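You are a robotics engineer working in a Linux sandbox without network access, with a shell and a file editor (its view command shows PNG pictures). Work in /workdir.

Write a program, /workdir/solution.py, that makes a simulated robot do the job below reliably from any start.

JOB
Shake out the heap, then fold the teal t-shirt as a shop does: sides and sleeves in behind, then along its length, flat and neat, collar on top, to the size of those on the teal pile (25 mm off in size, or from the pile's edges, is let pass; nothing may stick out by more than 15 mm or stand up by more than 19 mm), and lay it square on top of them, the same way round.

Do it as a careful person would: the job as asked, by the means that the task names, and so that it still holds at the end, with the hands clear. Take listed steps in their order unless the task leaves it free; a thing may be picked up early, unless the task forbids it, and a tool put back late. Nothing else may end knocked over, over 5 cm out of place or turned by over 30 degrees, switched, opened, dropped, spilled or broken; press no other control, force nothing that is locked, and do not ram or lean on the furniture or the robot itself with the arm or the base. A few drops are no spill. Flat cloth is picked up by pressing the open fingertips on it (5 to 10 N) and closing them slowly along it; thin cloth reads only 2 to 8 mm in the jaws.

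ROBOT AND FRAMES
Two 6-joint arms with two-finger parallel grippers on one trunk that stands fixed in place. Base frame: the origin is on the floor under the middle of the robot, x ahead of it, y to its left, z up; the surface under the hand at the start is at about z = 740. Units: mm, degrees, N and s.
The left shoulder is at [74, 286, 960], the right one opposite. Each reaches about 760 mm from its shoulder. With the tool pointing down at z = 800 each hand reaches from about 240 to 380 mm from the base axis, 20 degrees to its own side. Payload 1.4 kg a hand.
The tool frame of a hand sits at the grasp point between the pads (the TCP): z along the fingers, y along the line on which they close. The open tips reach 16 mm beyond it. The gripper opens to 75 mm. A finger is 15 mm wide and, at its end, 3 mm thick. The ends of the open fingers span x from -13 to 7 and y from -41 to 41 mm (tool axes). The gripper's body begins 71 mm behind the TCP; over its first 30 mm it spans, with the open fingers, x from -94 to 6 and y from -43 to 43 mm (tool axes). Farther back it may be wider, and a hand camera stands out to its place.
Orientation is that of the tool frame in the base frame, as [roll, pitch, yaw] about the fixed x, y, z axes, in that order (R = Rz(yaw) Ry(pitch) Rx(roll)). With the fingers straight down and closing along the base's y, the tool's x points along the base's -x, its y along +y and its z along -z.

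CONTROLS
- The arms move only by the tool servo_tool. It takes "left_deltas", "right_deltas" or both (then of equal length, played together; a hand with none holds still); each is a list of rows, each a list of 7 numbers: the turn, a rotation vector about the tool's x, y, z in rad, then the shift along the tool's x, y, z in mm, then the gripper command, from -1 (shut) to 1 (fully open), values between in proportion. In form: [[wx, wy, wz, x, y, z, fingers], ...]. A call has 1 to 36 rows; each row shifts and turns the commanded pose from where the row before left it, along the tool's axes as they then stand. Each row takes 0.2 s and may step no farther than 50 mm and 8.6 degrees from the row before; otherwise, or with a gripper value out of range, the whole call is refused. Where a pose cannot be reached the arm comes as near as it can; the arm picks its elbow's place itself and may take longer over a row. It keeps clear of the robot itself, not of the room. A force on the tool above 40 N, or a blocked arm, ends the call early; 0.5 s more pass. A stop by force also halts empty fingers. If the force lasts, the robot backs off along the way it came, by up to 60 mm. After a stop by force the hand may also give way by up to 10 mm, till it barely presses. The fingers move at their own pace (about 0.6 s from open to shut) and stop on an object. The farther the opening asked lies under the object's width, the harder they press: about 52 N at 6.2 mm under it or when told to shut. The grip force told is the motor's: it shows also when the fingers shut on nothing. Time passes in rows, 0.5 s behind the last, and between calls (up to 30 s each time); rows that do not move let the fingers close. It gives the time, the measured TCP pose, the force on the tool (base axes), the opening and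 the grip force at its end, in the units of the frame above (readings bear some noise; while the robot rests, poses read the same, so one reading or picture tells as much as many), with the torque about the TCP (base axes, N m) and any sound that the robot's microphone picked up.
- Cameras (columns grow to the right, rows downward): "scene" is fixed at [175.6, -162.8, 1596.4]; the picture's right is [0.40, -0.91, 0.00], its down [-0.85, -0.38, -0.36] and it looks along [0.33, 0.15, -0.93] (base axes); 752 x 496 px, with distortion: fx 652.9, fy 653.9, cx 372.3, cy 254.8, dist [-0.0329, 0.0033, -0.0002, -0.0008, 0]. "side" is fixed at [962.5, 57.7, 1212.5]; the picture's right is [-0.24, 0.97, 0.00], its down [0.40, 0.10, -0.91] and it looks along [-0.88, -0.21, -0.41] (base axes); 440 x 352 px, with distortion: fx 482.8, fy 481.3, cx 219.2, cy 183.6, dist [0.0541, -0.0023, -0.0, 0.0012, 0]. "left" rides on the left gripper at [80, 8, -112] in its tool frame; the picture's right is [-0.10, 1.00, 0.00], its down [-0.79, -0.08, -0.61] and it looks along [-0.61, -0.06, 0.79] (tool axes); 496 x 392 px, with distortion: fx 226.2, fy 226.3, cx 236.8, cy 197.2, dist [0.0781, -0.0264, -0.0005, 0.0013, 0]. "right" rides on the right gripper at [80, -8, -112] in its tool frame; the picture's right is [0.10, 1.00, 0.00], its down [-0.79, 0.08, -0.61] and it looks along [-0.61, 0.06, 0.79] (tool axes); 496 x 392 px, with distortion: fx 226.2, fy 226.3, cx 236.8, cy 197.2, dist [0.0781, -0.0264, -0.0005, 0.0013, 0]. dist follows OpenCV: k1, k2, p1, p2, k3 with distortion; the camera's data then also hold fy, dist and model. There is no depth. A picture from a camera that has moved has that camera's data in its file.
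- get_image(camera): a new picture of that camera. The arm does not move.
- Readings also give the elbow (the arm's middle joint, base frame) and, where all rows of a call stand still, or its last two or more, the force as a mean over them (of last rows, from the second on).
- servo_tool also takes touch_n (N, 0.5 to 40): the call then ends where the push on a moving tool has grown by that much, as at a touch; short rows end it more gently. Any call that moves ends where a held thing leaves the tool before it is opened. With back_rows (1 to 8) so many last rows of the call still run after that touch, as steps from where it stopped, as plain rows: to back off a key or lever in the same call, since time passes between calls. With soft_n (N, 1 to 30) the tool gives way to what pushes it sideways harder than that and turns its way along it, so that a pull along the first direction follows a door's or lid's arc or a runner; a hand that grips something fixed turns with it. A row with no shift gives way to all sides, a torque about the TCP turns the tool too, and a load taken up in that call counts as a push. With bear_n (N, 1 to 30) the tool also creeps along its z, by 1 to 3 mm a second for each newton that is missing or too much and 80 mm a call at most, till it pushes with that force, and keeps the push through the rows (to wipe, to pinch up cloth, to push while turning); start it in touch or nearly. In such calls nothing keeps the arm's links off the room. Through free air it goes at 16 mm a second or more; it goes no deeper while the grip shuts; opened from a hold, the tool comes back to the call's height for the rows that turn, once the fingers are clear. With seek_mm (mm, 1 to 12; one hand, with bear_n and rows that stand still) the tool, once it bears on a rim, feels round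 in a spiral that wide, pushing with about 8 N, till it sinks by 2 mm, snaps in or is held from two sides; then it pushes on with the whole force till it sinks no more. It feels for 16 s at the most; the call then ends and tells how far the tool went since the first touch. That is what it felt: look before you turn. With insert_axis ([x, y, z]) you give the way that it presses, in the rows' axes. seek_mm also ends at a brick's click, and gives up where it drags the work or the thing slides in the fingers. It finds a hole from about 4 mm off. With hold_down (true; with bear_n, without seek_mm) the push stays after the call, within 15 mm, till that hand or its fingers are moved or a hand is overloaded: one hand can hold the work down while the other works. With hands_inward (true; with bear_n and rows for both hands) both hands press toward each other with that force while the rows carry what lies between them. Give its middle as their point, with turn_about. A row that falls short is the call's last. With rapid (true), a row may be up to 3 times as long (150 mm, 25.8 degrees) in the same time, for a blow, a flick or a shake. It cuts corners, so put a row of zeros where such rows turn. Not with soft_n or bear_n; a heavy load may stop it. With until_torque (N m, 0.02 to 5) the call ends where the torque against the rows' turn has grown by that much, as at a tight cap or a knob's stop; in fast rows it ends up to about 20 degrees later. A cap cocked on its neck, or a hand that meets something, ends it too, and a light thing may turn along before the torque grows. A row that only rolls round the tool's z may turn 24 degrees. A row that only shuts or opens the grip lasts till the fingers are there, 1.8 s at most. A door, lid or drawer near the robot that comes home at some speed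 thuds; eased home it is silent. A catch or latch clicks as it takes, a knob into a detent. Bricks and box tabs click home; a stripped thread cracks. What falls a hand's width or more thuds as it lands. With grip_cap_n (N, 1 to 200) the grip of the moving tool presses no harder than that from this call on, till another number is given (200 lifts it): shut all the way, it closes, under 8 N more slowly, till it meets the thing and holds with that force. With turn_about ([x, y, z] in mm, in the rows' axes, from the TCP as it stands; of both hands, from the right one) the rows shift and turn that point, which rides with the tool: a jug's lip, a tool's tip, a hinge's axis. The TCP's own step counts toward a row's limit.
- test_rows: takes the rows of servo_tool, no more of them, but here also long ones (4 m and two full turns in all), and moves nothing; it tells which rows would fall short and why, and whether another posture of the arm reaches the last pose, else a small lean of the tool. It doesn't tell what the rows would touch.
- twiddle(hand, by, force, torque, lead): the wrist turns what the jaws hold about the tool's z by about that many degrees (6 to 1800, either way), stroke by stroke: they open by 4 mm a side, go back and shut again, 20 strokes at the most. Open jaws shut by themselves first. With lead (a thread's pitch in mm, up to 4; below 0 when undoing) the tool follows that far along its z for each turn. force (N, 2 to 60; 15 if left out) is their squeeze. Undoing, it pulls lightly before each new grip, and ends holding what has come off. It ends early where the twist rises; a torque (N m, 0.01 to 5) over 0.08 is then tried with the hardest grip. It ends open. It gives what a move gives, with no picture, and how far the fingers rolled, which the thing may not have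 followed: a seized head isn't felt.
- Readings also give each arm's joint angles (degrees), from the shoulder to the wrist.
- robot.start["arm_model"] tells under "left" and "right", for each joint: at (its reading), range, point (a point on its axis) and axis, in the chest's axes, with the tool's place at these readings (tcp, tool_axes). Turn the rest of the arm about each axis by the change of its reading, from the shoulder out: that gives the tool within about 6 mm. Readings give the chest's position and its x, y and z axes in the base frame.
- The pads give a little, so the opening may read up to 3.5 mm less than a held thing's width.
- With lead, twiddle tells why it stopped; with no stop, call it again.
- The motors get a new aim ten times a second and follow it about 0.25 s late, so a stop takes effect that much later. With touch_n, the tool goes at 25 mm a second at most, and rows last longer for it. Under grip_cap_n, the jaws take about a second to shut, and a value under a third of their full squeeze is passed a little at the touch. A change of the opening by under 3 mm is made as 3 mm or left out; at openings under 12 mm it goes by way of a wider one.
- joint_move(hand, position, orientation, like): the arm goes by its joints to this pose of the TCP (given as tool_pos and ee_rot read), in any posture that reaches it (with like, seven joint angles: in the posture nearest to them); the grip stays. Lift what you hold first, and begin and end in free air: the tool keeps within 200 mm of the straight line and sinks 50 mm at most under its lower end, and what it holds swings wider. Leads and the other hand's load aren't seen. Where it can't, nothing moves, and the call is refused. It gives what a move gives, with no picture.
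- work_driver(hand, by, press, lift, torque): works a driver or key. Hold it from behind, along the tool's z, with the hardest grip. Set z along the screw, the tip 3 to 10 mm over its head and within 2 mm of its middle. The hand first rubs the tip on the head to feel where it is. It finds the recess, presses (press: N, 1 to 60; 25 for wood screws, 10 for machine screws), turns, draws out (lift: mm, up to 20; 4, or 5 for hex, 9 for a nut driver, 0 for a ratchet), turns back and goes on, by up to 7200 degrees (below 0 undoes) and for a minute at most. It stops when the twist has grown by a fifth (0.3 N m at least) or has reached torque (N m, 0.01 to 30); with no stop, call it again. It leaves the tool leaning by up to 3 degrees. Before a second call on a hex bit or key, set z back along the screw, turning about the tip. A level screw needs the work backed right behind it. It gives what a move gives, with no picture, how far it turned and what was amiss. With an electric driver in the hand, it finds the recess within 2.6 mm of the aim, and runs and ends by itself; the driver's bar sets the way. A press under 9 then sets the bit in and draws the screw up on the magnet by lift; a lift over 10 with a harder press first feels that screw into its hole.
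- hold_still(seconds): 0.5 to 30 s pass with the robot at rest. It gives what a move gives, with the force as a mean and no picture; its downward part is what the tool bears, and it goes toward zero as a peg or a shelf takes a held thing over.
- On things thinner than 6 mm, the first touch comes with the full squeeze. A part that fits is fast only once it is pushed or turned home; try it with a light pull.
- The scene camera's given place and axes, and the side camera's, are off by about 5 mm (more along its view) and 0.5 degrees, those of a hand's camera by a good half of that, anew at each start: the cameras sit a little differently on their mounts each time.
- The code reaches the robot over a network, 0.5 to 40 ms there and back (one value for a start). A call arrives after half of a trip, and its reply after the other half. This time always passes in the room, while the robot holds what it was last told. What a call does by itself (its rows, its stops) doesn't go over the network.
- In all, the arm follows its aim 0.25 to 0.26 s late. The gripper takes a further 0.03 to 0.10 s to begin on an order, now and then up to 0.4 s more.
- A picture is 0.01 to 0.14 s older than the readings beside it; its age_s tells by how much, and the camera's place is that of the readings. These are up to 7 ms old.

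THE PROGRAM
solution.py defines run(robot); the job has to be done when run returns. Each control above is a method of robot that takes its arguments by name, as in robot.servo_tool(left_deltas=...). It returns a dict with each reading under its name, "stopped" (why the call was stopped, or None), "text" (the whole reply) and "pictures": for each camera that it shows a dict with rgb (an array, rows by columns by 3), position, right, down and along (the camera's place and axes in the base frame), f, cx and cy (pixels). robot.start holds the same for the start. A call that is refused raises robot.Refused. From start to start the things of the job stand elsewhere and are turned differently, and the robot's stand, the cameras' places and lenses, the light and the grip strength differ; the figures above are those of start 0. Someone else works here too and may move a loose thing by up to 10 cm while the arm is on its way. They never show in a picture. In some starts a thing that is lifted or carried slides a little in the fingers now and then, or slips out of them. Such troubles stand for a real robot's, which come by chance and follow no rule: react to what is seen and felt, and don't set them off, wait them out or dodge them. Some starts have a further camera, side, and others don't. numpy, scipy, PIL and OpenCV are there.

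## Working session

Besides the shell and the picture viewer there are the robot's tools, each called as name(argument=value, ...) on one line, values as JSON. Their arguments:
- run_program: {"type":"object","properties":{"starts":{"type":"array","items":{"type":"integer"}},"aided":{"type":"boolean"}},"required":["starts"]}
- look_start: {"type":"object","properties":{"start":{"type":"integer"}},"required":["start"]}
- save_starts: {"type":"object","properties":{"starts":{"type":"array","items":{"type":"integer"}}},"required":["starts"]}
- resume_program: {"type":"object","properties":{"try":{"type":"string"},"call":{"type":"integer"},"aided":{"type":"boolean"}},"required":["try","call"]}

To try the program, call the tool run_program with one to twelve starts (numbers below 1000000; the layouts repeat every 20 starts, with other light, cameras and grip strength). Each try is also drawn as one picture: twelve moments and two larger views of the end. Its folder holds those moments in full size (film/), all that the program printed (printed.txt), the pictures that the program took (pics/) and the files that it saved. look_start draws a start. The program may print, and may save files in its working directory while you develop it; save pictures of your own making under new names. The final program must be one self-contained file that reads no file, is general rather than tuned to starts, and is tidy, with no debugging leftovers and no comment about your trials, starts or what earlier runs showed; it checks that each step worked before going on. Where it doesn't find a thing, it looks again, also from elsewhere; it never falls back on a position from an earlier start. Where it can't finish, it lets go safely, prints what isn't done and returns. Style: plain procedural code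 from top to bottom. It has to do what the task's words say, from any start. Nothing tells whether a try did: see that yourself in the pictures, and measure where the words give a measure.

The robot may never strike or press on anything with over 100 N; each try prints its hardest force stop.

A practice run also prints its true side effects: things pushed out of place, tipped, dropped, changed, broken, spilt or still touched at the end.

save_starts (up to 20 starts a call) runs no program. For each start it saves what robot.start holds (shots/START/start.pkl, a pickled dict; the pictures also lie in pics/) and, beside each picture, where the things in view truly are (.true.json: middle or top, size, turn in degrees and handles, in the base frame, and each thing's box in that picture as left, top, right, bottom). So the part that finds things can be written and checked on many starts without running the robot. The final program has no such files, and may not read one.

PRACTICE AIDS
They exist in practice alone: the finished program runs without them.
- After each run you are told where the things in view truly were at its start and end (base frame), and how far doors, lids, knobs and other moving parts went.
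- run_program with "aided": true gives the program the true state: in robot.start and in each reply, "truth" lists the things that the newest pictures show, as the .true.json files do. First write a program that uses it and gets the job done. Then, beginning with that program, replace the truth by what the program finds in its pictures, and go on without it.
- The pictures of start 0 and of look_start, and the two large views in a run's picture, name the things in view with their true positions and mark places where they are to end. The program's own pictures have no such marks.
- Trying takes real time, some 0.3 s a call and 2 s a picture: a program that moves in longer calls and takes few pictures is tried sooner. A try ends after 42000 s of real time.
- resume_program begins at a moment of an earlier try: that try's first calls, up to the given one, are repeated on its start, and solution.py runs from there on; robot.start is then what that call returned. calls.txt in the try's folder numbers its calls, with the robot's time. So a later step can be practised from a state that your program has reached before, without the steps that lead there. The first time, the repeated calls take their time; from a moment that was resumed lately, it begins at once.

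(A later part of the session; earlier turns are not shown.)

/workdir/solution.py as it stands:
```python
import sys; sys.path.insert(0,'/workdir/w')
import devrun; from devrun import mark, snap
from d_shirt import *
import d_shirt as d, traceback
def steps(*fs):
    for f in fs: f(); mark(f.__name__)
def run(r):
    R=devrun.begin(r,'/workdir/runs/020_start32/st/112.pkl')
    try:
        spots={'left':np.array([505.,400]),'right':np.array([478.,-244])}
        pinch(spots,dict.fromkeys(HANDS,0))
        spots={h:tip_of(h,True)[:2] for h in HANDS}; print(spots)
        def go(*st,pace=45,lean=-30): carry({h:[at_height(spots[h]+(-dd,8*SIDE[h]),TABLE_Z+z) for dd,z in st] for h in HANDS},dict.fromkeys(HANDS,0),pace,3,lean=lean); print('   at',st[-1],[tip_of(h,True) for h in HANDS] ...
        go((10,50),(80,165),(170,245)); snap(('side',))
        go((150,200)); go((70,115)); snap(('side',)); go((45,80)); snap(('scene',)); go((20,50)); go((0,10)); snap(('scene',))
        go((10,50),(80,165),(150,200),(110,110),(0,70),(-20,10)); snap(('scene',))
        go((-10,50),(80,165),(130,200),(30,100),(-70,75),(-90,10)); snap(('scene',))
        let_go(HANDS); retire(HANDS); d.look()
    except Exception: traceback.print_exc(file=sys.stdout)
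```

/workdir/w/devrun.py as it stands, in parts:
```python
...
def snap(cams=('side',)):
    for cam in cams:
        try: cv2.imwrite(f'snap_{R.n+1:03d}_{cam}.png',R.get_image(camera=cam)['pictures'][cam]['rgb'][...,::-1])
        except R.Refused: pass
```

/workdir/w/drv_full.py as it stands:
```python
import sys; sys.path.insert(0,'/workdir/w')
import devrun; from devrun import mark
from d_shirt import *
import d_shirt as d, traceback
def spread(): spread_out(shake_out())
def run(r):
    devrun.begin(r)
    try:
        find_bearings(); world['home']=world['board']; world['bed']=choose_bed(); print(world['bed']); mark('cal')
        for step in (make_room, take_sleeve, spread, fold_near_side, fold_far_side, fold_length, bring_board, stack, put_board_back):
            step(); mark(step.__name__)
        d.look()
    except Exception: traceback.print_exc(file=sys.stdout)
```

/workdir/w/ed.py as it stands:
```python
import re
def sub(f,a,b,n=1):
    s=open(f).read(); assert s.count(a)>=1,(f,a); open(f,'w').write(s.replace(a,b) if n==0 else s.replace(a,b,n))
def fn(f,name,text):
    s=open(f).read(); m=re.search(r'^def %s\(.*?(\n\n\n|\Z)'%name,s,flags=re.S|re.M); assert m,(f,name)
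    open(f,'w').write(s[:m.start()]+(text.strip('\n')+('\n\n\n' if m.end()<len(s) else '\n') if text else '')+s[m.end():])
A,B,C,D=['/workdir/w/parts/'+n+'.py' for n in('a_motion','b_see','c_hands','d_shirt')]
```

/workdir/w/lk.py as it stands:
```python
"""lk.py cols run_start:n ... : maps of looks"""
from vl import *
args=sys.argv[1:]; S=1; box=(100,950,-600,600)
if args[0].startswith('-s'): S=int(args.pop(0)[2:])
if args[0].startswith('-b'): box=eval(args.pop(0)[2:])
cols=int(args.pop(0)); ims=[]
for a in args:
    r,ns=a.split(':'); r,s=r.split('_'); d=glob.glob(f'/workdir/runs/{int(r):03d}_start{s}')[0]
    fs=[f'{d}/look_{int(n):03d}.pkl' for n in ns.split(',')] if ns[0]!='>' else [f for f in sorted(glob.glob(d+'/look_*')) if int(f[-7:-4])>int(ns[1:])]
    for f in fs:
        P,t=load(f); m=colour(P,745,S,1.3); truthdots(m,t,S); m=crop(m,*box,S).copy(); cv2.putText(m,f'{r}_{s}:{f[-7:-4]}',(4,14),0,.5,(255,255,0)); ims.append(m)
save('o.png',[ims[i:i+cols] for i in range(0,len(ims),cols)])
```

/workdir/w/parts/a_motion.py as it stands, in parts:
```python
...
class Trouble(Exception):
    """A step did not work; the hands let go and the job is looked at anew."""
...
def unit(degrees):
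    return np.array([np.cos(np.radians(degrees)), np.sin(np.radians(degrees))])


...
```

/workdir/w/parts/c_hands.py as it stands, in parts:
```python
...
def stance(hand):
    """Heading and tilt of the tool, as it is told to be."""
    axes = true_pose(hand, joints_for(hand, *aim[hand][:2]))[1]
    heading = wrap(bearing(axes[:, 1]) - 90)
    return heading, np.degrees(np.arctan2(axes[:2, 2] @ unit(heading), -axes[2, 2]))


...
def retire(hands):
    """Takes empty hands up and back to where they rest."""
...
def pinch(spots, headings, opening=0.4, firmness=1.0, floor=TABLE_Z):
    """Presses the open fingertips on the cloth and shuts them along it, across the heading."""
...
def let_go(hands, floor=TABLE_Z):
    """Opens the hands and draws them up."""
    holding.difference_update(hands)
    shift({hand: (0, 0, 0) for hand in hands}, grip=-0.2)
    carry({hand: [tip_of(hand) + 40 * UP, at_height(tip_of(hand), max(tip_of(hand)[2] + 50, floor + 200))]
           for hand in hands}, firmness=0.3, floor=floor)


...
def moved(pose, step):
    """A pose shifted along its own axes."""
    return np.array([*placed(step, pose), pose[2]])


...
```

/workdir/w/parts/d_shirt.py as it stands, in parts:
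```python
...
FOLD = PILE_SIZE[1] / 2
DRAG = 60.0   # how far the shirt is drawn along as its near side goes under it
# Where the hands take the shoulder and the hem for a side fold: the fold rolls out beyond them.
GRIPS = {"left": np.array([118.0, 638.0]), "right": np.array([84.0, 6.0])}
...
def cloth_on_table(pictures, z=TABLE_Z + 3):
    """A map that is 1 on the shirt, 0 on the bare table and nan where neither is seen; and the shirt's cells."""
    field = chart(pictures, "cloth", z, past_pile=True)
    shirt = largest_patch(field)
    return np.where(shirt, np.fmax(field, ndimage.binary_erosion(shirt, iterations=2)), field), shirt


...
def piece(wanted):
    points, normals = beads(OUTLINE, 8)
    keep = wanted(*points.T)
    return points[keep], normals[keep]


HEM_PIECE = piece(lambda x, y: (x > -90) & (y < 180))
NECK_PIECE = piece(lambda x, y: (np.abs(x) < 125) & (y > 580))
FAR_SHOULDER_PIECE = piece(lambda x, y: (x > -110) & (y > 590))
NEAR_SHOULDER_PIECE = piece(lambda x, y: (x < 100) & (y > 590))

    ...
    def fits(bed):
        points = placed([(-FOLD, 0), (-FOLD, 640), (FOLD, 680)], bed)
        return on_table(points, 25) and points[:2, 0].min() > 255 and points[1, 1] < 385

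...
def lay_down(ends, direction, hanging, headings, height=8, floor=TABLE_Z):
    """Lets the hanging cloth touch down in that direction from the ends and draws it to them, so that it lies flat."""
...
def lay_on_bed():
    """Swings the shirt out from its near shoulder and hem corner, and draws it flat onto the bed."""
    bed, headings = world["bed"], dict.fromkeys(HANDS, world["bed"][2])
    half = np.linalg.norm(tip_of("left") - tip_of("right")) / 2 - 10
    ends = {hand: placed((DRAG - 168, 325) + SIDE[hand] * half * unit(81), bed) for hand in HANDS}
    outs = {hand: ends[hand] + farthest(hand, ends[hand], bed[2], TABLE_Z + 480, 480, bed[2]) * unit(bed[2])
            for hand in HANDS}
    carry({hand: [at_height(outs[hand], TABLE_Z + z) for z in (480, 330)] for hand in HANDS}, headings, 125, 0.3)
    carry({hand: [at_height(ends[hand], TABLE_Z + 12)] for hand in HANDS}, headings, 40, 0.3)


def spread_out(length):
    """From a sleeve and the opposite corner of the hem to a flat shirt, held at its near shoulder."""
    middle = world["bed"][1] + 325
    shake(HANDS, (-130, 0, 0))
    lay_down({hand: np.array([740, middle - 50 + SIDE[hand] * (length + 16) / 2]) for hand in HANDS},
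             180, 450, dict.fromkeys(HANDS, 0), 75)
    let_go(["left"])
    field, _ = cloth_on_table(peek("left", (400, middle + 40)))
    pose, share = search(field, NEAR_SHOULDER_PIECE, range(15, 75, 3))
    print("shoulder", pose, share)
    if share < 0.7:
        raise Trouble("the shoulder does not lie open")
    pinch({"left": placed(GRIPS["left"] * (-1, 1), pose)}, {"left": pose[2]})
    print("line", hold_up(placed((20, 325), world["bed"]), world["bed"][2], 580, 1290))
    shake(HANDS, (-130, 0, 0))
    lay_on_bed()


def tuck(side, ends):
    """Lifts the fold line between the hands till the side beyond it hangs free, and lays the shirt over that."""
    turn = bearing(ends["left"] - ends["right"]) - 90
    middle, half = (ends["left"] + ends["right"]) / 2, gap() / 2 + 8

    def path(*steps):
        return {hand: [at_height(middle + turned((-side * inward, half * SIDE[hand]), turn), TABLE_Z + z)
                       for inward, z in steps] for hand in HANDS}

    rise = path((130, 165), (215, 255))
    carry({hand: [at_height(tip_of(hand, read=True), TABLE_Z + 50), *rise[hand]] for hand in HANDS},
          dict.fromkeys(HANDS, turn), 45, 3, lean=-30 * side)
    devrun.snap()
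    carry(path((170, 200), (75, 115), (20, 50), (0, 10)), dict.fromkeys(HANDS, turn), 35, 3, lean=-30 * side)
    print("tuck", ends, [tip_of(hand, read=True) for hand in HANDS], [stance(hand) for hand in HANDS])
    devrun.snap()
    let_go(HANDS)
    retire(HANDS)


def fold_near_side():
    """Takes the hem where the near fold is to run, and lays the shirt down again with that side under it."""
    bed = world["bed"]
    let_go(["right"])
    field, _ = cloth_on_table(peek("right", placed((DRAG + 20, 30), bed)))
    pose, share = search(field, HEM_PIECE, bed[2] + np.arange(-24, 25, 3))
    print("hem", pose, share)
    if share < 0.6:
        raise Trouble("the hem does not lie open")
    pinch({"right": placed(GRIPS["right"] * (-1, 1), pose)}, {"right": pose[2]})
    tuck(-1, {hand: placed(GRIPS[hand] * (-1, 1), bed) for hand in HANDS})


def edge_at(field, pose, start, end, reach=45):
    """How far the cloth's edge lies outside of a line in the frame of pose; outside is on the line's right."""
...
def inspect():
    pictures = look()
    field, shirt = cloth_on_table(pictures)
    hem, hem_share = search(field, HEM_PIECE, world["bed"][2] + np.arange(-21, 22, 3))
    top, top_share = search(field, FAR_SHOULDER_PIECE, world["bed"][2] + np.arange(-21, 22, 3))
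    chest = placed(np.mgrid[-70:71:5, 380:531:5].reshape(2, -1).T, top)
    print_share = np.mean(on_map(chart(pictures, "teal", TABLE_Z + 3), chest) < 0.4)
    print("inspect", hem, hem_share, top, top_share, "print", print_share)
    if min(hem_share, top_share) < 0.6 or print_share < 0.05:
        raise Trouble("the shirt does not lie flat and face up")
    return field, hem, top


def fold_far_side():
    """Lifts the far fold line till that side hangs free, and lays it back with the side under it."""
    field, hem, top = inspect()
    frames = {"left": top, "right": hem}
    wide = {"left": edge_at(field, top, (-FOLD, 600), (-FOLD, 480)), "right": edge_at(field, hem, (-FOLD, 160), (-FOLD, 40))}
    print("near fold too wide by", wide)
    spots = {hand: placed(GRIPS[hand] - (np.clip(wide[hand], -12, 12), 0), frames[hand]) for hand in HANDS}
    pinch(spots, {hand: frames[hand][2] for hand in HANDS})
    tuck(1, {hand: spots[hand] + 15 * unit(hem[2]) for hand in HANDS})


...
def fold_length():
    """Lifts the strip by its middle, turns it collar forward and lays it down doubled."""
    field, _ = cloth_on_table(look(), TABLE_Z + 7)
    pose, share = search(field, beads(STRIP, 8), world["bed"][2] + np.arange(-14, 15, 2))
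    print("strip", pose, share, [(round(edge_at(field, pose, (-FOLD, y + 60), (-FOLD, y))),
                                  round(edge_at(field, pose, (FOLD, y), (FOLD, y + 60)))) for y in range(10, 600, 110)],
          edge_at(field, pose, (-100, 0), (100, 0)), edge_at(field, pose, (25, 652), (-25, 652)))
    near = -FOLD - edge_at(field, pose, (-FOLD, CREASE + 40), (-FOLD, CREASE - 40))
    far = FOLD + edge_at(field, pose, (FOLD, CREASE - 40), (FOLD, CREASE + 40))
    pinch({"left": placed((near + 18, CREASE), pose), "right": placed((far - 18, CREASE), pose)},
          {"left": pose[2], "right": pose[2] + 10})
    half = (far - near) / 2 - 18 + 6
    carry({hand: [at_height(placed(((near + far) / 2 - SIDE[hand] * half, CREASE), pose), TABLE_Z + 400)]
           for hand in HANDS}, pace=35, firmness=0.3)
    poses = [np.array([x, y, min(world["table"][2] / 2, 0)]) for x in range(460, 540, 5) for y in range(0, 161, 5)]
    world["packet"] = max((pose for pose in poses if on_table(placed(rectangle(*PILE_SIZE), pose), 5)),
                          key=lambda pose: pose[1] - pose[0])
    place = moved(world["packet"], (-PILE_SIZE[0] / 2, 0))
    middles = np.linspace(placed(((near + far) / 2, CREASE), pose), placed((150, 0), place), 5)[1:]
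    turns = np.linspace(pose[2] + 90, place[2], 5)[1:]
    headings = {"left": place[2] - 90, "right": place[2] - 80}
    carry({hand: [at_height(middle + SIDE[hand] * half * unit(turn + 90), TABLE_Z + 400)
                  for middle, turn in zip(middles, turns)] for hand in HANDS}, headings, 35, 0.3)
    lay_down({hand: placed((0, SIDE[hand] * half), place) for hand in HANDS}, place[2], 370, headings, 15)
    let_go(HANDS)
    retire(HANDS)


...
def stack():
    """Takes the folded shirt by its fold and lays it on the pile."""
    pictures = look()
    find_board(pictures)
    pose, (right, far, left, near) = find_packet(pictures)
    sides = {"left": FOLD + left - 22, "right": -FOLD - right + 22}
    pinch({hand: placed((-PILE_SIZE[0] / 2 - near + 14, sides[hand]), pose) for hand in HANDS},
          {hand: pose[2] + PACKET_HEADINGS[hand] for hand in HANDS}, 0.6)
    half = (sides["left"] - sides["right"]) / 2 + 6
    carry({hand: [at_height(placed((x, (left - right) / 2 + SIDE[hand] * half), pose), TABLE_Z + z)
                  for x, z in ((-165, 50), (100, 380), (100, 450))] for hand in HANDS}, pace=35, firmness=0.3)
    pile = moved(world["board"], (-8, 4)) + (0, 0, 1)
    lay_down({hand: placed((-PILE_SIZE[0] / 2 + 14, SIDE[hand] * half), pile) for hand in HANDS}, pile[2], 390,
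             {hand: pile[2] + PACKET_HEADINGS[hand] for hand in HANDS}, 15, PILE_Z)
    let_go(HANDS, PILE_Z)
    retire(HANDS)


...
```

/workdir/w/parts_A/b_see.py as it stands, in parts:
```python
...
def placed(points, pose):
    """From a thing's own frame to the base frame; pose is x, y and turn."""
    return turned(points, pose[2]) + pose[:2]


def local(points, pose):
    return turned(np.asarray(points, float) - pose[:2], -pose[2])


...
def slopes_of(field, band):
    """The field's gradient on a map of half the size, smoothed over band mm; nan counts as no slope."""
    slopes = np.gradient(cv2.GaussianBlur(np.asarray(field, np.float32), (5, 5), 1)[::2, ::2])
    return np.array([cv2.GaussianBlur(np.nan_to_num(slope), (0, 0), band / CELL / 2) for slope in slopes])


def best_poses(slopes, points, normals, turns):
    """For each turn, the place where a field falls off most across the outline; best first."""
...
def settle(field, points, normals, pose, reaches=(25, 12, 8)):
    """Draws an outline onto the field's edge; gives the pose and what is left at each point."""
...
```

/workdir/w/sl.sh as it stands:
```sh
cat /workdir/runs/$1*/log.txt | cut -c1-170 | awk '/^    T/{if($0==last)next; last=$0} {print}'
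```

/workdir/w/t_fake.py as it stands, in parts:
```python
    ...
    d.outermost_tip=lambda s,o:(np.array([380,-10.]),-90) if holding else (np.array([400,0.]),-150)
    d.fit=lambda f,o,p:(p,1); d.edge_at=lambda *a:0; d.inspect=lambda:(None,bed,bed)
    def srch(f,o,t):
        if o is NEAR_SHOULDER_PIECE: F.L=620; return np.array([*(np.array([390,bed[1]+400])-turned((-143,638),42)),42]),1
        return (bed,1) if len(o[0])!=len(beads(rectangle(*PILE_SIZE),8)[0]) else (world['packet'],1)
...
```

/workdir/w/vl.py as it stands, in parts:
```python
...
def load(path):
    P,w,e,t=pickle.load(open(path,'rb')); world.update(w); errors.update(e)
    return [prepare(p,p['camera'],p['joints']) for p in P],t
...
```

```bash
cd /workdir/w && cat > e1.py <<'E'
from ed import *
sub(D,'''    poses = [np.array([x, y, min(world''','''    devrun.snap(("side", "scene"))
    poses = [np.array([x, y, min(world''')
sub(D,'''    lay_down({hand: placed((0, SIDE''','''    devrun.snap(("side", "scene"))
    lay_down({hand: placed((0, SIDE''')
sub(D,'''    pile = moved(world''','''    devrun.snap(("side", "scene"))
    pile = moved(world''')
sub(D,'[stance(hand) for hand in HANDS])','np.array([stance(hand) for hand in HANDS]).ravel())')
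E
python3 e1.py; cp drv_full.py ../solution.py; ls ../shots/*/pics/*side.png | cut -d/ -f3 | sort -n | tr '\n' ' '
```

```text
0 1 2 3 4 5 6 7 8 9 10 11 12 13 14 15 16 17 18 19 
```

run_program(starts=[32,27], aided=true)

```text
start 32: the program ran to its end; ended at 138 s after 101 calls; force stops 0; side effects: shirt board was pushed out of place; shop shirt is still touched; picture: runs/023_start32/film.png
truly, at the start (base frame, mm): teal t-shirt middle [468.0, 49.0, 784.0], its own corners (two of the hem, then the upper outer ends) [[500.0, -40.0, 744.0], [448.0, 55.0, 742.0], [610.0, 3.0, 752.0], [428.0, -33.0, 741.0]], the middle of its top edge [472.0, 163.0, 745.0], 12% lying open
truly, at the end (base frame, mm): teal t-shirt middle [472.0, 135.0, 748.0], its own corners (two of the hem, then the upper outer ends) [[257.0, -248.0, 750.0], [340.0, 181.0, 741.0], [823.0, 263.0, 748.0], [503.0, 203.0, 741.0]], the middle of its top edge [476.0, 392.0, 742.0], 53% lying open; folded teal t-shirt middle [518.0, -471.0, 777.0], turned -80.0 degrees; folded teal t-shirt middle [525.0, -475.0, 758.0], turned -83.0 degrees; shirt board middle [527.0, -474.0, 744.0], turned -81.0 degrees
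truly, parts that move: smoked cupboard door turns from 0 (shut) to 110 (open) degrees: 0 at the start, 0 to 0 on the way, 0 at the end

start 27: the program ran to its end; ended at 121 s after 89 calls; force stops 0; side effects: shop shirt is still touched; picture: runs/023_start27/film.png
truly, at the start (base frame, mm): teal t-shirt middle [453.0, -151.0, 784.0], its own corners (two of the hem, then the upper outer ends) [[442.0, -245.0, 744.0], [436.0, -137.0, 742.0], [560.0, -254.0, 752.0], [381.0, -207.0, 741.0]], the middle of its top edge [505.0, -50.0, 745.0], 12% lying open; folded teal t-shirt middle [326.0, -578.0, 777.0], turned -88.0 degrees; folded teal t-shirt middle [333.0, -583.0, 758.0], turned -90.0 degrees; shirt board middle [335.0, -582.0, 744.0], turned -89.0 degrees
truly, at the end (base frame, mm): teal t-shirt middle [633.0, -131.0, 749.0], its own corners (two of the hem, then the upper outer ends) [[714.0, -517.0, 833.0], [533.0, -222.0, 741.0], [776.0, 184.0, 749.0], [315.0, -217.0, 744.0]], the middle of its top edge [489.0, 107.0, 742.0], 64% lying open; shirt board middle [319.0, -612.0, 744.0], turned -91.0 degrees; folded teal t-shirt middle [317.0, -613.0, 758.0], turned -92.0 degrees; folded teal t-shirt middle [311.0, -608.0, 777.0], turned -90.0 degrees
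truly, parts that move: smoked cupboard door turns from 0 (shut) to 110 (open) degrees: 0 at the start, 0 to 0 on the way, 0 at the end
```

```bash
cd /workdir; for s in 32 27; do grep -v '^#\|^    T' runs/023_start$s/log.txt | tail -14 | cut -c1-200; tail -32 runs/023_start$s/log.txt | head -22 | cut -c1-170; done; python3 w/lk.py 3 '23_32:>60' '23_27:>60'
```

```text
PEEK 85
shoulder [ 984.9 -225.2   46.1] 0.9791666666666666
line 619.8574335027089
MARK spread 95 22:54:14
    board [527.0, -474.0, 744.0] 9.0 [ 524.3 -475.1    8.5]
PEEK 101
hem [667.4 112.3  32.7] 0.3548387096774194
Traceback (most recent call last):
  File "solution.py", line 11, in run
    step(); mark(step.__name__)
    ~~~~^^
  File "/workdir/w/parts/d_shirt.py", line 233, in fold_near_side
    raise Trouble("the hem does not lie open")
a_motion.Trouble: the hem does not lie open
#89 15r 119.8s 1  |l 453,116,758 e15,-11,19 F0,0,5 w2.3
#90 30r 122.9s 12R  |l 432,350,1310 e-0,-6,-3 F-1,-1,-4 w2.3 |r 438,-223,1280 e0,4,-3 F0,0,-2 w3.1
    T [[438, -219, 1288], [394, 200, 1182], [508, 361, 843], [418, 226, 1067]] neck [473, 382, 1214] open 0.16 top 1312.0
#91 7r 123.6s 1  |l 432,367,1303 e1,-10,-9 F1,-3,-0 w2.3 |r 438,-238,1277 e0,8,-6 F2,3,3 w3.1
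#92 6r 124.4s 1  |l 429,377,1306 e-2,-16,-6 F1,-3,2 w2.3 |r 438,-248,1277 e-0,14,-6 F1,4,2 w3.1
line 619.8574335027089
#93 31r 127.4s 12R  |l 430,380,1306 e-1,-13,-7 F0,-2,-2 w2.3 |r 437,-248,1273 e-1,14,-10 F-0,4,-1 w3.1
    T [[437, -243, 1280], [390, 192, 1220], [638, 318, 873], [425, 219, 1089]] neck [477, 392, 1208] open 0.27 top 1309.0
#94 21r 129.4s 7R  |l 783,360,1075 e4,-13,-9 F-1,-2,-0 w2.3 |r 746,-234,1048 e-2,11,-10 F2,0,1 w3.1
    T [[743, -230, 1059], [746, 186, 985], [913, 299, 741], [763, 218, 853]] neck [822, 385, 987] open 0.16 top 1082.0
#95 44r 133.0s 15R  |l 362,375,774 e3,-6,1 F2,-0,-2 w2.3 |r 281,-244,770 e8,5,4 F1,1,0 w3.1
    T [[281, -242, 761], [342, 177, 741], [823, 263, 748], [503, 201, 741]] neck [475, 391, 742] open 0.53 top 776.0
MARK spread 95 22:54:14
    T [[281, -242, 761], [342, 177, 741], [823, 263, 748], [503, 201, 741]] neck [475, 391, 742] open 0.53 top 776.0
    board [527.0, -474.0, 744.0] 9.0 [ 524.3 -475.1    8.5]
#96 10r 133.9s 1  |r 274,-246,768 e1,3,2 F-2,-0,0 w30.2
#97 16r 135.5s 5  |r 269,-248,952 e-2,1,-2 F-0,0,-0 w30.2
    T [[257, -248, 750], [340, 181, 741], [823, 263, 748], [503, 203, 741]] neck [476, 392, 742] open 0.53 top 772.0
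#98 11r 136.6s 3R  |r 318,-233,1040 e-1,0,-2 F-1,0,-1 w0.0
    T [[257, -248, 750], [340, 181, 741], [823, 263, 748], [503, 203, 741]] neck [476, 392, 742] open 0.53 top 772.0
#100 13r 137.8s 3R  |r 466,-229,1028 e-2,3,-2 F3,1,2 w0.0
    T [[257, -248, 750], [340, 181, 741], [823, 263, 748], [503, 203, 741]] neck [476, 392, 742] open 0.53 top 772.0
PEEK 70
diagonal 768.1695263777932
PEEK 89
shoulder [ 882.7 -412.8   23.4] 0.625
Traceback (most recent call last):
  File "solution.py", line 11, in run
    step(); mark(step.__name__)
    ~~~~^^
  File "solution.py", line 5, in spread
    def spread(): spread_out(shake_out())
                  ~~~~~~~~~~^^^^^^^^^^^^^
  File "/workdir/w/parts/d_shirt.py", line 198, in spread_out
    raise Trouble("the shoulder does not lie open")
a_motion.Trouble: the shoulder does not lie open
#76 8r 102.7s 1  |l 446,244,1291 e3,-7,-7 F1,-2,2 w3.4 |r 422,-426,1313 e-2,1,-3 F-1,2,-5 w4.2
#77 9r 103.6s 1  |l 447,264,1292 e4,-8,-7 F1,-1,1 w3.4 |r 423,-447,1307 e1,1,-8 F0,1,-0 w4.2
#78 7r 104.3s 1  |l 444,281,1295 e1,-12,-4 F1,-2,2 w3.4 |r 420,-460,1315 e-2,8,-0 F1,2,1 w4.2
#79 7r 105.2s 1  |l 444,292,1295 e2,-16,-3 F0,-3,0 w3.4 |r 421,-472,1307 e1,11,-7 F2,-0,4 w4.2
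#80 6r 105.9s 1  |l 444,301,1294 e1,-19,-4 F1,-4,1 w3.4 |r 418,-475,1313 e-2,19,-1 F-1,5,-4 w4.4
diagonal 768.1695263777932
#81 28r 108.9s 12R  |l 441,299,1291 e-1,-20,-8 F-0,-2,0 w3.4 |r 422,-478,1311 e1,14,-4 F-2,3,-4 w4.4
    T [[422, -475, 1299], [589, -163, 1049], [438, 292, 1269], [600, -183, 877]] neck [523, 153, 1016] open 0.23 top 1318.0
#82 18r 110.8s 6  |l 243,238,1206 e1,-14,4 F2,-1,-0 w3.4 |r 222,-532,1208 e1,7,-1 F-0,0,2 w4.4
    T [[223, -522, 1200], [243, -216, 906], [235, 229, 1184], [183, -229, 745]] neck [211, 106, 913] open 0.19 top 1217.0
#83 37r 114.8s 17R  |l 731,243,832 e1,-17,10 F4,-3,0 w3.4 |r 719,-524,847 e1,10,4 F-4,3,1 w4.2
    T [[714, -513, 832], [538, -212, 741], [722, 234, 810], [317, -218, 744]] neck [488, 115, 742] open 0.62 top 845.0
#84 9r 115.8s 1  |l 730,256,824 e0,-5,2 F2,-1,-0 w30.4
#85 10r 116.9s 3  |l 733,259,954 e3,-2,8 F-7,0,-1 w30.4
    T [[713, -516, 832], [533, -222, 741], [776, 184, 749], [315, -217, 744]] neck [489, 107, 742] open 0.65 top 846.0
#86 25r 119.6s 11R  |l 151,-42,1016 e1,-5,0 F1,-2,1 w0.0
    T [[713, -517, 833], [533, -222, 741], [776, 184, 749], [315, -217, 744]] neck [489, 107, 742] open 0.65 top 846.0
#88 12r 121.0s 4R  |l 335,-49,1019 e2,0,3 F0,0,0 w0.0
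    T [[714, -517, 833], [533, -222, 741], [776, 184, 749], [315, -217, 744]] neck [489, 107, 742] open 0.64 top 846.0
PEEK 89
    T [[714, -517, 833], [533, -222, 741], [776, 184, 749], [315, -217, 744]] neck [489, 107, 742] open 0.64 top 846.0
shoulder [ 882.7 -412.8   23.4] 0.625
```

View /workdir/w/o.png

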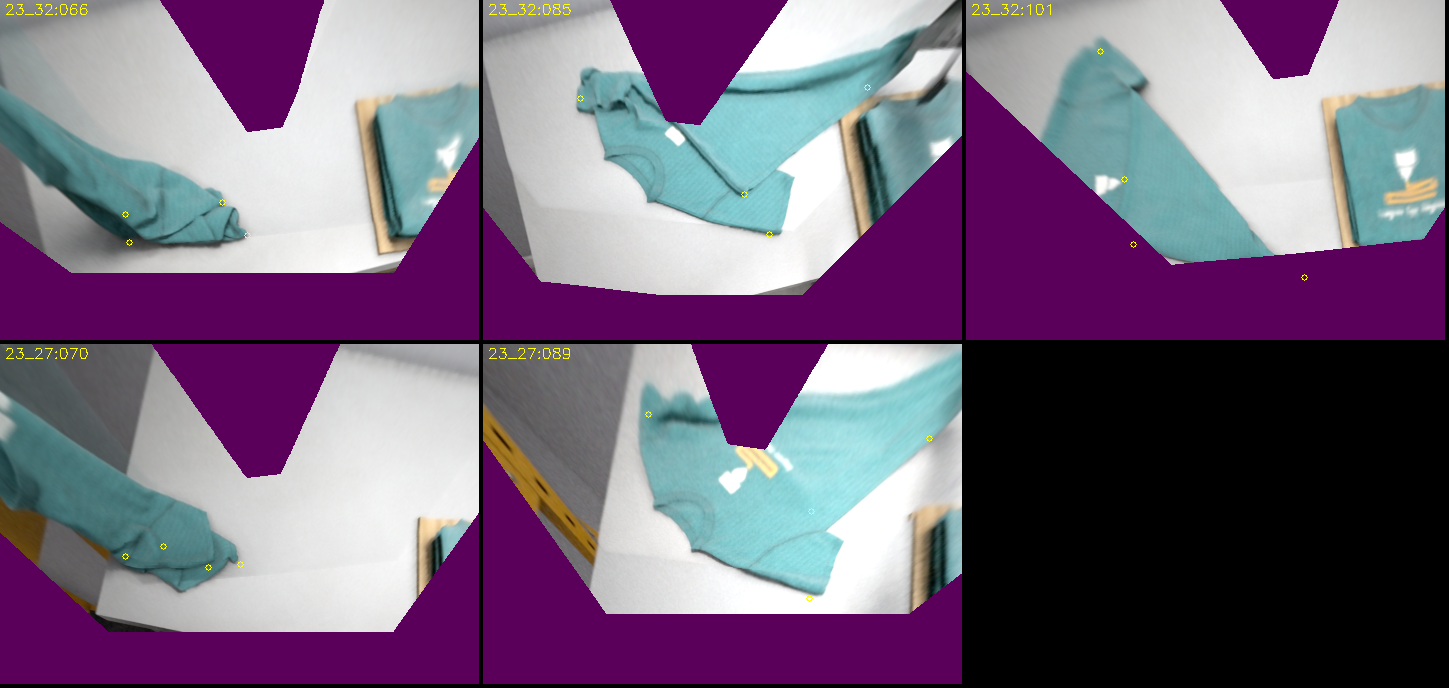

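```bash
cd /workdir/w && cat > e1.py <<'E'
from ed import *
sub(D,'DRAG = 60.0','DRAG = 80.0')
sub(D,'NECK_PIECE = piece(lambda x, y: (np.abs(x) < 125) & (y > 580))\n','')
sub(D,'NEAR_SHOULDER_PIECE = piece(lambda x, y: (x < 100) & (y > 590))','NEAR_SLEEVE_PIECE = piece(lambda x, y: (x < 90) & (y > 300))')
sub(D,'search(field, NEAR_SHOULDER_PIECE, range(15, 75, 3))','search(field, NEAR_SLEEVE_PIECE, range(15, 75, 3), 14)')
sub(D,'''    if share < 0.7:
        raise Trouble("the shoulder''','''    if share < 0.5:
        raise Trouble("the shoulder''')
sub(D,'placed(GRIPS["left"] * (-1, 1), pose)}, {"left": pose[2]})','placed((-208, 598), pose)}, {"left": pose[2]})')
sub(D,'placed((20, 325), world["bed"]), world["bed"][2], 580','placed((20, 305), world["bed"]), world["bed"][2], 545')
sub(D,'(DRAG - 168, 325) + SIDE[hand] * half * unit(81)','(DRAG - 212, 305 + SIDE[hand] * half)')
sub(D,'''headings, 40, 0.3)


def spread_out''','''headings, 40, 0.3)
    let_go(HANDS)
    retire(HANDS)


def spread_out''')
fn(D,'fit','''
def fit(field, outline, pose, tolerance=5):
    """Settles a piece of the outline on the map; gives its pose and the share of it that fits."""
    pose, off = settle(field, *outline, pose)
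    return pose, np.mean(np.abs(off) < tolerance)
''')
fn(D,'search','''
def search(field, outline, turns, tolerance=5):
    poses = best_poses(slopes_of(field, tolerance + 1), *outline, turns)
    return max((fit(field, outline, pose, tolerance) for pose in poses[:5]), key=lambda found: found[1])
''')
fn(D,'fold_near_side','''
def fold_near_side():
    """Lifts the near fold line till that side hangs free, and draws the shirt over it onto the bed."""
    _, frames = inspect()
    pinch({hand: placed(GRIPS[hand] * (-1, 1), frames[hand]) for hand in HANDS}, {hand: frames[hand][2] for hand in HANDS})
    tuck(-1, {hand: placed(GRIPS[hand] * (-1, 1), world["bed"]) for hand in HANDS})
''')
sub(D,'    return field, hem, top','    return field, {"left": top, "right": hem}')
sub(D,'''    field, hem, top = inspect()
    frames = {"left": top, "right": hem}
''','''    field, frames = inspect()
''')
sub(D,'min(hem_share, top_share) < 0.6','min(hem_share, top_share) < 0.5')
s=open('t_fake.py').read()
s=s.replace("o is NEAR_SHOULDER_PIECE: F.L=620","o is NEAR_SLEEVE_PIECE: F.L=580").replace("def srch(f,o,t)","def srch(f,o,t,tol=5)").replace("(None,bed,bed)","(setattr(F,'L',630),dict.fromkeys(HANDS,moved(bed,(40,0))))")
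open('t_fake.py','w').write(s)
E
python3 e1.py; python3 t_fake.py 20 24 27 32 39 2>&1 | grep -A8 'Trace\|==' | grep -v '^  [a-z<]\|^tuck\|^diag\|^shou\|^line'| cut -c1-200; cat > v5.py <<'E'
from vl import *
for f in ['019_start32/look_084','019_start20/look_089','023_start32/look_085','023_start27/look_089']:
    P,t=load(f'/workdir/runs/{f}.pkl'); field,sh=cloth_on_table(P,745)
    p,s=search(field,NEAR_SLEEVE_PIECE,range(15,75,3),14); T=t['teal t-shirt']
    print(f,p,round(s,2),local(np.array(T['neck'][:2]),p),local(np.array(T['own_corners'])[:,:2],p).round().tolist())
E
python3 v5.py
```

```text
== 20 [ 554.4 -423.   -14.6] [ 405. -410.   -7.]
Traceback (most recent call last):
  File "/workdir/w/t_fake.py", line 26, in <module>
    t0=time.time(); t=F.t; f(); print(' ',f.__name__,round(time.time()-t0,1),round(F.t-t),world['board'] if 'o' in f.__name__[-4:] else '')
                           ~^^
  File "/workdir/w/parts/d_shirt.py", line 258, in fold_far_side
    wide = {"left": edge_at(field, top, (-FOLD, 600), (-FOLD, 480)), "right": edge_at(field, hem, (-FOLD, 160), (-FOLD, 40))}
                                   ^^^
NameError: name 'top' is not defined
019_start32/look_084 [ 943.8 -248.1   43.4] 0.97 [  4.3 652.3] [[-233.0, 55.0], [-191.0, 402.0], [217.0, 570.0], [-348.0, 521.0]]
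019_start20/look_089 [ 976.7 -403.4   43.7] 0.97 [  6.4 660.8] [[-266.0, 70.0], [-186.0, 442.0], [242.0, 609.0], [-344.0, 532.0]]
023_start32/look_085 [ 981.3 -231.5   46.1] 0.94 [  6.5 652.6] [[-268.0, 88.0], [-232.0, 494.0], [231.0, 607.0], [-345.0, 523.0]]
023_start27/look_089 [ 922.5 -393.3   41.6] 0.69 [  8.4 661.9] [[-238.0, 46.0], [-177.0, 387.0], [274.0, 529.0], [-337.0, 535.0]]
```

```bash
cd /workdir/w && cat > e1.py <<'E'
from ed import *
sub(D,'''    wide = {"left": edge_at(field, top, (-FOLD, 600), (-FOLD, 480)), "right": edge_at(field, hem, (-FOLD, 160), (-FOLD, 40))}
''','''    wide = {hand: edge_at(field, frames[hand], (-FOLD, y + 120), (-FOLD, y)) for hand, y in zip(HANDS, (480, 40))}
''')
sub(D,'15 * unit(hem[2])','15 * unit(frames[hand][2])')
E
python3 e1.py; python3 t_fake.py 20 24 27 32 39 2>&1 | grep -A8 'Trace\|==' | grep -v '^  [a-z<]\|^tuck\|^diag\|^shou\|^line'| cut -c1-200
```

```text
== 20 [ 554.4 -423.   -14.6] [ 405. -410.   -7.]
--
== 24 [ 535.8 -423.8  -12. ] [ 420. -420.   -2.]
--
== 27 [ 521.7 -416.4  -12. ] [ 430. -420.    0.]
--
== 32 [ 648.3 -148.8   14.1] [ 440. -250.    2.]
--
== 39 [ 664.4 -174.6   11.9] [ 445. -250.    3.]
```

run_program(starts=[32,27], aided=true)

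```text
start 32: the program ran to its end; ended at 107 s after 82 calls; force stops 0; side effects: shirt board was pushed out of place; shop shirt is still touched; picture: runs/024_start32/film.png
truly, at the start (base frame, mm): teal t-shirt middle [468.0, 49.0, 784.0], its own corners (two of the hem, then the upper outer ends) [[500.0, -40.0, 744.0], [448.0, 55.0, 742.0], [610.0, 3.0, 752.0], [428.0, -33.0, 741.0]], the middle of its top edge [472.0, 163.0, 745.0], 12% lying open
truly, at the end (base frame, mm): teal t-shirt middle [416.0, 280.0, 975.0], its own corners (two of the hem, then the upper outer ends) [[457.0, 247.0, 944.0], [407.0, 336.0, 742.0], [432.0, 210.0, 747.0], [417.0, 229.0, 1187.0]], the middle of its top edge [444.0, 323.0, 860.0], 8% lying open

start 27: the program ran to its end; ended at 141 s after 98 calls; force stops 0; side effects: shop shirt is still touched; picture: runs/024_start27/film.png
truly, at the start (base frame, mm): teal t-shirt middle [453.0, -151.0, 784.0], its own corners (two of the hem, then the upper outer ends) [[442.0, -245.0, 744.0], [436.0, -137.0, 742.0], [560.0, -254.0, 752.0], [381.0, -207.0, 741.0]], the middle of its top edge [505.0, -50.0, 745.0], 12% lying open; folded teal t-shirt middle [326.0, -578.0, 777.0], turned -88.0 degrees; folded teal t-shirt middle [333.0, -583.0, 758.0], turned -90.0 degrees; shirt board middle [335.0, -582.0, 744.0], turned -89.0 degrees
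truly, at the end (base frame, mm): teal t-shirt middle [491.0, -54.0, 748.0], its own corners (two of the hem, then the upper outer ends) [[292.0, -383.0, 765.0], [684.0, -416.0, 753.0], [645.0, 115.0, 747.0], [385.0, 100.0, 741.0]], the middle of its top edge [500.0, 230.0, 742.0], 74% lying open; folded teal t-shirt middle [322.0, -610.0, 777.0], turned -88.0 degrees; shirt board middle [330.0, -614.0, 744.0], turned -89.0 degrees; folded teal t-shirt middle [328.0, -616.0, 758.0], turned -91.0 degrees
truly, parts that move: smoked cupboard door turns from 0 (shut) to 110 (open) degrees: 0 at the start, 0 to 0 on the way, 0 at the end
```

```bash
cd /workdir; cat > w/ms.sh <<'E'
for d in /workdir/runs/$1*; do echo "== $d"; grep -v '^#\|^    T\|^LOOK\|^PEEK\|^CAL\|^    board\|^ *[~^]*$' $d/log.txt | cut -c1-200; done
E
sh w/ms.sh 024; python3 w/lk.py 3 '24_32:>80' '24_27:>80'
```

```text
== /workdir/runs/024_start27
[ 425. -410.   -1.]
MARK cal 22 22:57:58
MARK make_room 34 22:58:22
MARK take_sleeve 62 23:00:57
diagonal 750.6624668248339
shoulder [ 952.4 -392.2   45.4] 0.9900990099009901
line 567.1313442267328
   !! right hand out of reach, approached as far as the arm can: row 16 (row 16: the arm would meet the robot's body; short by 7.0 mm and 1.0 degrees)
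Traceback (most recent call last):
  File "solution.py", line 11, in run
    step(); mark(step.__name__)
  File "solution.py", line 5, in spread
    def spread(): spread_out(shake_out())
  File "/workdir/w/parts/d_shirt.py", line 203, in spread_out
    lay_on_bed()
  File "/workdir/w/parts/d_shirt.py", line 183, in lay_on_bed
    carry({hand: [at_height(ends[hand], TABLE_Z + 12)] for hand in HANDS}, headings, 40, 0.3)
  File "/workdir/w/parts/c_hands.py", line 78, in carry
    sweep(routes, 140, grip, rest)
  File "/workdir/w/parts/a_motion.py", line 165, in sweep
    play({hand: path + path[-1:] * rest for hand, path in poses.items()}, grip)
  File "/workdir/w/parts/a_motion.py", line 144, in play
    raise Trouble(reply["stopped"] or "an arm fell short of its aim")
a_motion.Trouble: an arm fell short of its aim
== /workdir/runs/024_start32
[ 430. -260.    0.]
MARK cal 22 22:57:56
MARK make_room 46 22:59:01
MARK take_sleeve 74 23:01:58
Traceback (most recent call last):
  File "solution.py", line 11, in run
    step(); mark(step.__name__)
  File "solution.py", line 5, in spread
    def spread(): spread_out(shake_out())
  File "/workdir/w/parts/d_shirt.py", line 165, in shake_out
    spot, direction = outermost_tip(shirt & (MAP_XY[..., 1] < 200), (430, 490))
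  File "/workdir/w/parts/d_shirt.py", line 41, in outermost_tip
    tip = points[np.linalg.norm(points - origin, axis=1).argmax()]
ValueError: attempt to get argmax of an empty sequence
```

View /workdir/w/o.png

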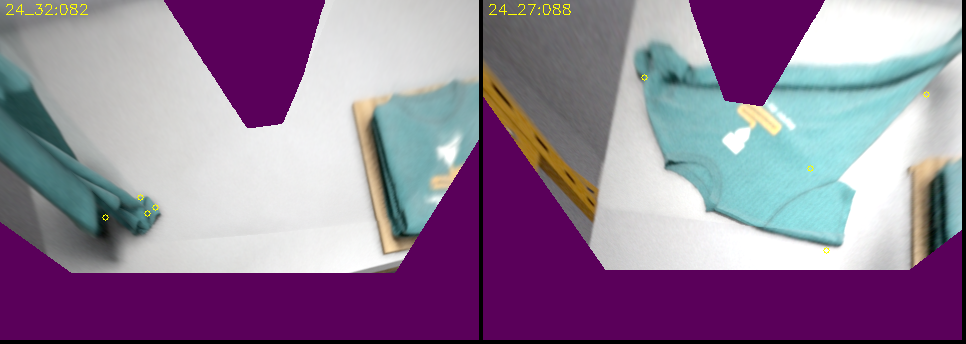

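```bash
cd /workdir; sh w/sl.sh 024_start32 | sed -n '/MARK make_room/,$p' | cut -c1-150 | head -60; sh w/sl.sh 024_start27 | tail -40 | head -20; python3 w/lk.py 4 '24_32:34,46,53,68'; ls runs/024_start32
```

```text
MARK make_room 46 22:59:01
    board [533.0, -473.0, 744.0] 12.0 [ 531.  -475.7   11.7]
#47 3r 62.6s 9R  |l 469,168,1036 e-2,-1,2 F-2,-0,-1 w0.0 |r 352,-115,1102 e0,0,3 F0,-1,-0 w0.0
#50 4r 66.3s 15R  |l 371,87,1202 e1,-3,-3 F-0,0,-0 w0.0 |r 442,-520,1090 e-2,1,3 F0,1,1 w0.0
#53 2r 68.5s 8R  |l 335,260,1112 e1,-1,1 F2,-1,2 w0.0 |r 338,-303,1112 e1,-3,0 F2,1,2 w0.0
LOOK 53
#55 2r 70.7s 7R  |r 610,10,818 e-0,-1,3 F-2,-0,0 w52.5
#56 4r 71.6s 2  |r 615,13,775 e4,1,12 F0,0,1 w52.5
#57 14r 72.8s 3  |r 624,19,755 e16,7,35 F1,0,3 w52.6
#58 12r 73.7s 1  |r 624,22,754 e16,10,33 F-4,-2,4 w2.9
#59 34r 76.1s 9  |r 429,98,775 e9,1,13 F-1,-2,2 w2.9
    T [[454, -12, 745], [375, 72, 741], [421, 94, 775], [379, -18, 741]] neck [368, 204, 744] open 0.12 top 856.0
#60 13r 77.0s 1  |r 430,99,776 e10,2,14 F-0,-1,1 w29.6
#61 19r 78.6s 5  |r 421,95,944 e2,-1,-5 F-1,1,-1 w29.8
#62 8r 80.7s 8R  |r 341,-300,1113 e4,0,2 F2,1,2 w29.8
#63 3r 83.1s 9R  |l 469,168,1036 e-2,-1,3 F-1,0,-1 w0.0 |r 351,-115,1102 e-0,0,2 F-0,-1,-1 w0.0
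#66 3r 86.8s 15R  |l 372,87,1201 e2,-3,-4 F0,-1,-1 w0.0 |r 442,-519,1089 e-2,1,2 F-3,0,-4 w0.0
#69 2r 89.1s 8R  |l 336,261,1113 e1,-1,2 F3,-0,1 w0.0 |r 338,-303,1111 e1,-3,0 F2,-1,0 w0.0
LOOK 69
    T [[453, -11, 745], [374, 72, 742], [442, 100, 792], [379, -18, 741]] neck [356, 208, 744] open 0.13 top 852.0
#71 4r 91.3s 7R  |l 382,-51,832 e-1,-3,7 F-0,-2,0 w52.3
#72 11r 92.2s 2  |l 383,-54,784 e1,-5,11 F-1,-0,2 w52.3
#73 14r 93.3s 3  |l 383,-54,772 e2,-9,34 F-1,0,13 w52.3
#74 17r 94.5s 1  |l 388,-49,771 e7,-5,34 F-2,2,11 w3.2
MARK take_sleeve 74 23:01:58
    T [[460, -12, 744], [377, 70, 742], [447, 99, 791], [384, -27, 740]] neck [352, 205, 744] open 0.13 top 854.0
    board [533.0, -473.0, 744.0] 12.0 [ 531.  -475.7   11.7]
#75 15r 95.4s 2R  |r 285,-458,1110 e-2,1,-1 F1,1,-1 w0.0
#76 39r 99.0s 14R  |l 339,-46,1486 e4,-8,-13 F1,-1,-2 w2.7
    T [[376, -132, 1183], [390, -46, 938], [336, -16, 884], [310, -98, 1412]] neck [374, -109, 1086] open 0.08 top 1497.0
#77 21r 101.3s 8R  |l 350,-58,1473 e15,-20,-25 F1,-2,0 w2.7
    T [[431, -185, 1180], [382, 32, 933], [265, 80, 935], [323, -120, 1401]] neck [441, -121, 1079] open 0.12 top 1481.0
#78 26r 104.1s 11  |l 408,288,1268 e-1,-3,-10 F2,-0,1 w2.7
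    T [[465, 269, 942], [406, 338, 742], [432, 210, 747], [422, 229, 1186]] neck [452, 350, 864] open 0.09 top 1266.0
#79 16r 106.0s 7R  |r 153,-95,1025 e-0,2,3 F0,-0,1 w0.0
    T [[458, 247, 944], [407, 336, 742], [432, 210, 747], [417, 229, 1188]] neck [443, 322, 860] open 0.08 top 1267.0
#81 11r 107.4s 4R  |r 339,-84,1031 e-0,-5,1 F-1,-0,-1 w0.0
    T [[458, 247, 944], [408, 336, 742], [432, 210, 747], [417, 229, 1188]] neck [444, 323, 860] open 0.08 top 1267.0
PEEK 82
    T [[457, 247, 944], [407, 336, 742], [432, 210, 747], [417, 229, 1187]] neck [444, 323, 860] open 0.08 top 1267.0
Traceback (most recent call last):
  File "solution.py", line 11, in run
    step(); mark(step.__name__)
    ~~~~^^
  File "solution.py", line 5, in spread
    def spread(): spread_out(shake_out())
                             ~~~~~~~~~^^
  File "/workdir/w/parts/d_shirt.py", line 165, in shake_out
    spot, direction = outermost_tip(shirt & (MAP_XY[..., 1] < 200), (430, 490))
                      ~~~~~~~~~~~~~^^^^^^^^^^^^^^^^^^^^^^^^^^^^^^^^^^^^^^^^^^^^
  File "/workdir/w/parts/d_shirt.py", line 41, in outermost_tip
    tip = points[np.linalg.norm(points - origin, axis=1).argmax()]
                 ~~~~~~~~~~~~~~~~~~~~~~~~~~~~~~~~~~~~~~~~~~~~~~^^
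ValueError: attempt to get argmax of an empty sequence
shoulder [ 952.4 -392.2   45.4] 0.9900990099009901
#89 22r 122.5s 7R  |l 392,-117,829 e4,-3,7 F-2,1,2 w53.0
#90 10r 123.4s 2  |l 390,-118,778 e3,-4,8 F1,0,1 w53.0
#91 19r 125.2s 3  |l 391,-124,763 e6,-12,31 F-3,2,5 w52.0
    T [[716, -510, 817], [530, -222, 741], [758, 194, 769], [325, -262, 741]] neck [483, 73, 742] open 0.58 top 843.0
#92 23r 127.3s 1  |l 394,-127,763 e9,-15,31 F-0,-0,6 w3.6
#93 45r 131.1s 14R  |l 446,162,1295 e-2,-8,-3 F0,-3,0 w3.4 |r 417,-378,1314 e-3,3,-2 F-1,1,-3 w5.6
    T [[424, -376, 1287], [445, -361, 888], [537, 158, 823], [439, 115, 1148]] neck [471, 210, 1176] open 0.14 top 1336.0
#94 10r 131.8s 1  |l 446,174,1292 e-3,-16,-6 F0,-4,0 w3.4 |r 416,-388,1316 e-3,12,-1 F1,4,-1 w5.8
#95 9r 132.6s 1  |l 446,183,1292 e-3,-17,-6 F0,-4,-0 w3.4 |r 416,-393,1315 e-3,18,-2 F0,5,-2 w6.0
line 567.1313442267328
#96 35r 135.5s 12R  |l 448,183,1292 e-1,-17,-6 F-1,-4,-2 w3.4 |r 419,-392,1314 e-1,18,-2 F-1,4,-4 w5.6
    T [[425, -389, 1287], [546, -383, 920], [592, 153, 828], [435, 123, 1151]] neck [467, 209, 1165] open 0.26 top 1334.0
#97 19r 137.3s 5R  |l 767,171,1059 e-3,-15,-6 F4,-2,-0 w3.2 |r 740,-391,1089 e3,14,-6 F1,2,1 w5.6
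    T [[761, -385, 1058], [875, -368, 742], [807, 148, 752], [794, 115, 925]] neck [767, 212, 940] open 0.24 top 1104.0
#98 42r 141.1s 16R  |l 310,176,774 e10,-11,8 F0,-2,1 w3.4 |r 299,-390,777 e10,12,7 F0,2,0 w5.6
   !! right hand out of reach, approached as far as the arm can: row 16 (row 16: the arm would meet the robot's body; short by 7.0 mm and 1.0 degrees)
    T [[292, -383, 765], [684, -416, 753], [645, 115, 747], [385, 100, 741]] neck [500, 230, 742] open 0.74 top 801.0
Traceback (most recent call last):
  File "solution.py", line 11, in run
cal.pkl
calls.txt
film
film.png
log.txt
look_009.pkl
look_034.pkl
look_046.pkl
look_053.pkl
look_069.pkl
look_082.pkl
pics
printed.txt
solution.py
stTraceback (most recent call last):
  File "/workdir/w/lk.py", line 11, in <module>
    P,t=load(f); m=colour(P,745,S,1.3); truthdots(m,t,S); m=crop(m,*box,S).copy(); cv2.putText(m,f'{r}_{s}:{f[-7:-4]}',(4,14),0,.5,(255,255,0)); ims.append(m)
        ~~~~^^^
  File "/workdir/w/vl.py", line 6, in load
    P,w,e,t=pickle.load(open(path,'rb')); world.update(w); errors.update(e)
                        ~~~~^^^^^^^^^^^
FileNotFoundError: [Errno 2] No such file or directory: '/workdir/runs/024_start32/look_068.pkl'
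```

```bash
cd /workdir && python3 w/lk.py -s2 -b200,750,-200,350 3 '24_32:53,69' '23_32:53'; sh w/sl.sh 023_start32 | sed -n '/^#55/,/^#59/p' | cut -c1-150; ls runs/024_start27/film; python3 - <<'E'
import cv2,glob
fs=sorted(glob.glob('/workdir/runs/024_start27/film/*')); print([(f.split('/')[-1],cv2.imread(f).shape) for f in fs[-3:]])
E
```

```text
#55 7r 70.9s 7R  |l 594,9,838 e2,2,10 F1,-2,-0 w52.5
#56 10r 71.8s 2  |l 594,7,786 e1,-1,10 F-5,4,1 w52.5
#57 15r 73.0s 3  |l 603,4,772 e11,-4,37 F-4,2,6 w52.6
#58 24r 74.1s 1  |l 607,6,771 e15,-2,37 F-4,3,5 w3.5
MARK take_sleeve 58 22:43:24
    T [[502, -40, 744], [455, 58, 742], [613, 19, 752], [428, -33, 741]] neck [481, 164, 744] open 0.12 top 879.0
    board [527.0, -474.0, 744.0] 9.0 [ 524.3 -475.1    8.5]
#59 20r 75.1s 2R  |r 287,-458,1110 e-0,1,-1 F-0,0,0 w0.0
00_0s.png
01_8s.png
02_18s.png
03_34s.png
04_49s.png
05_56s.png
06_72s.png
07_84s.png
08_99s.png
09_114s.png
10_131s.png
11_141s.png
[('09_114s.png', (400, 640, 3)), ('10_131s.png', (400, 640, 3)), ('11_141s.png', (400, 640, 3))]
```

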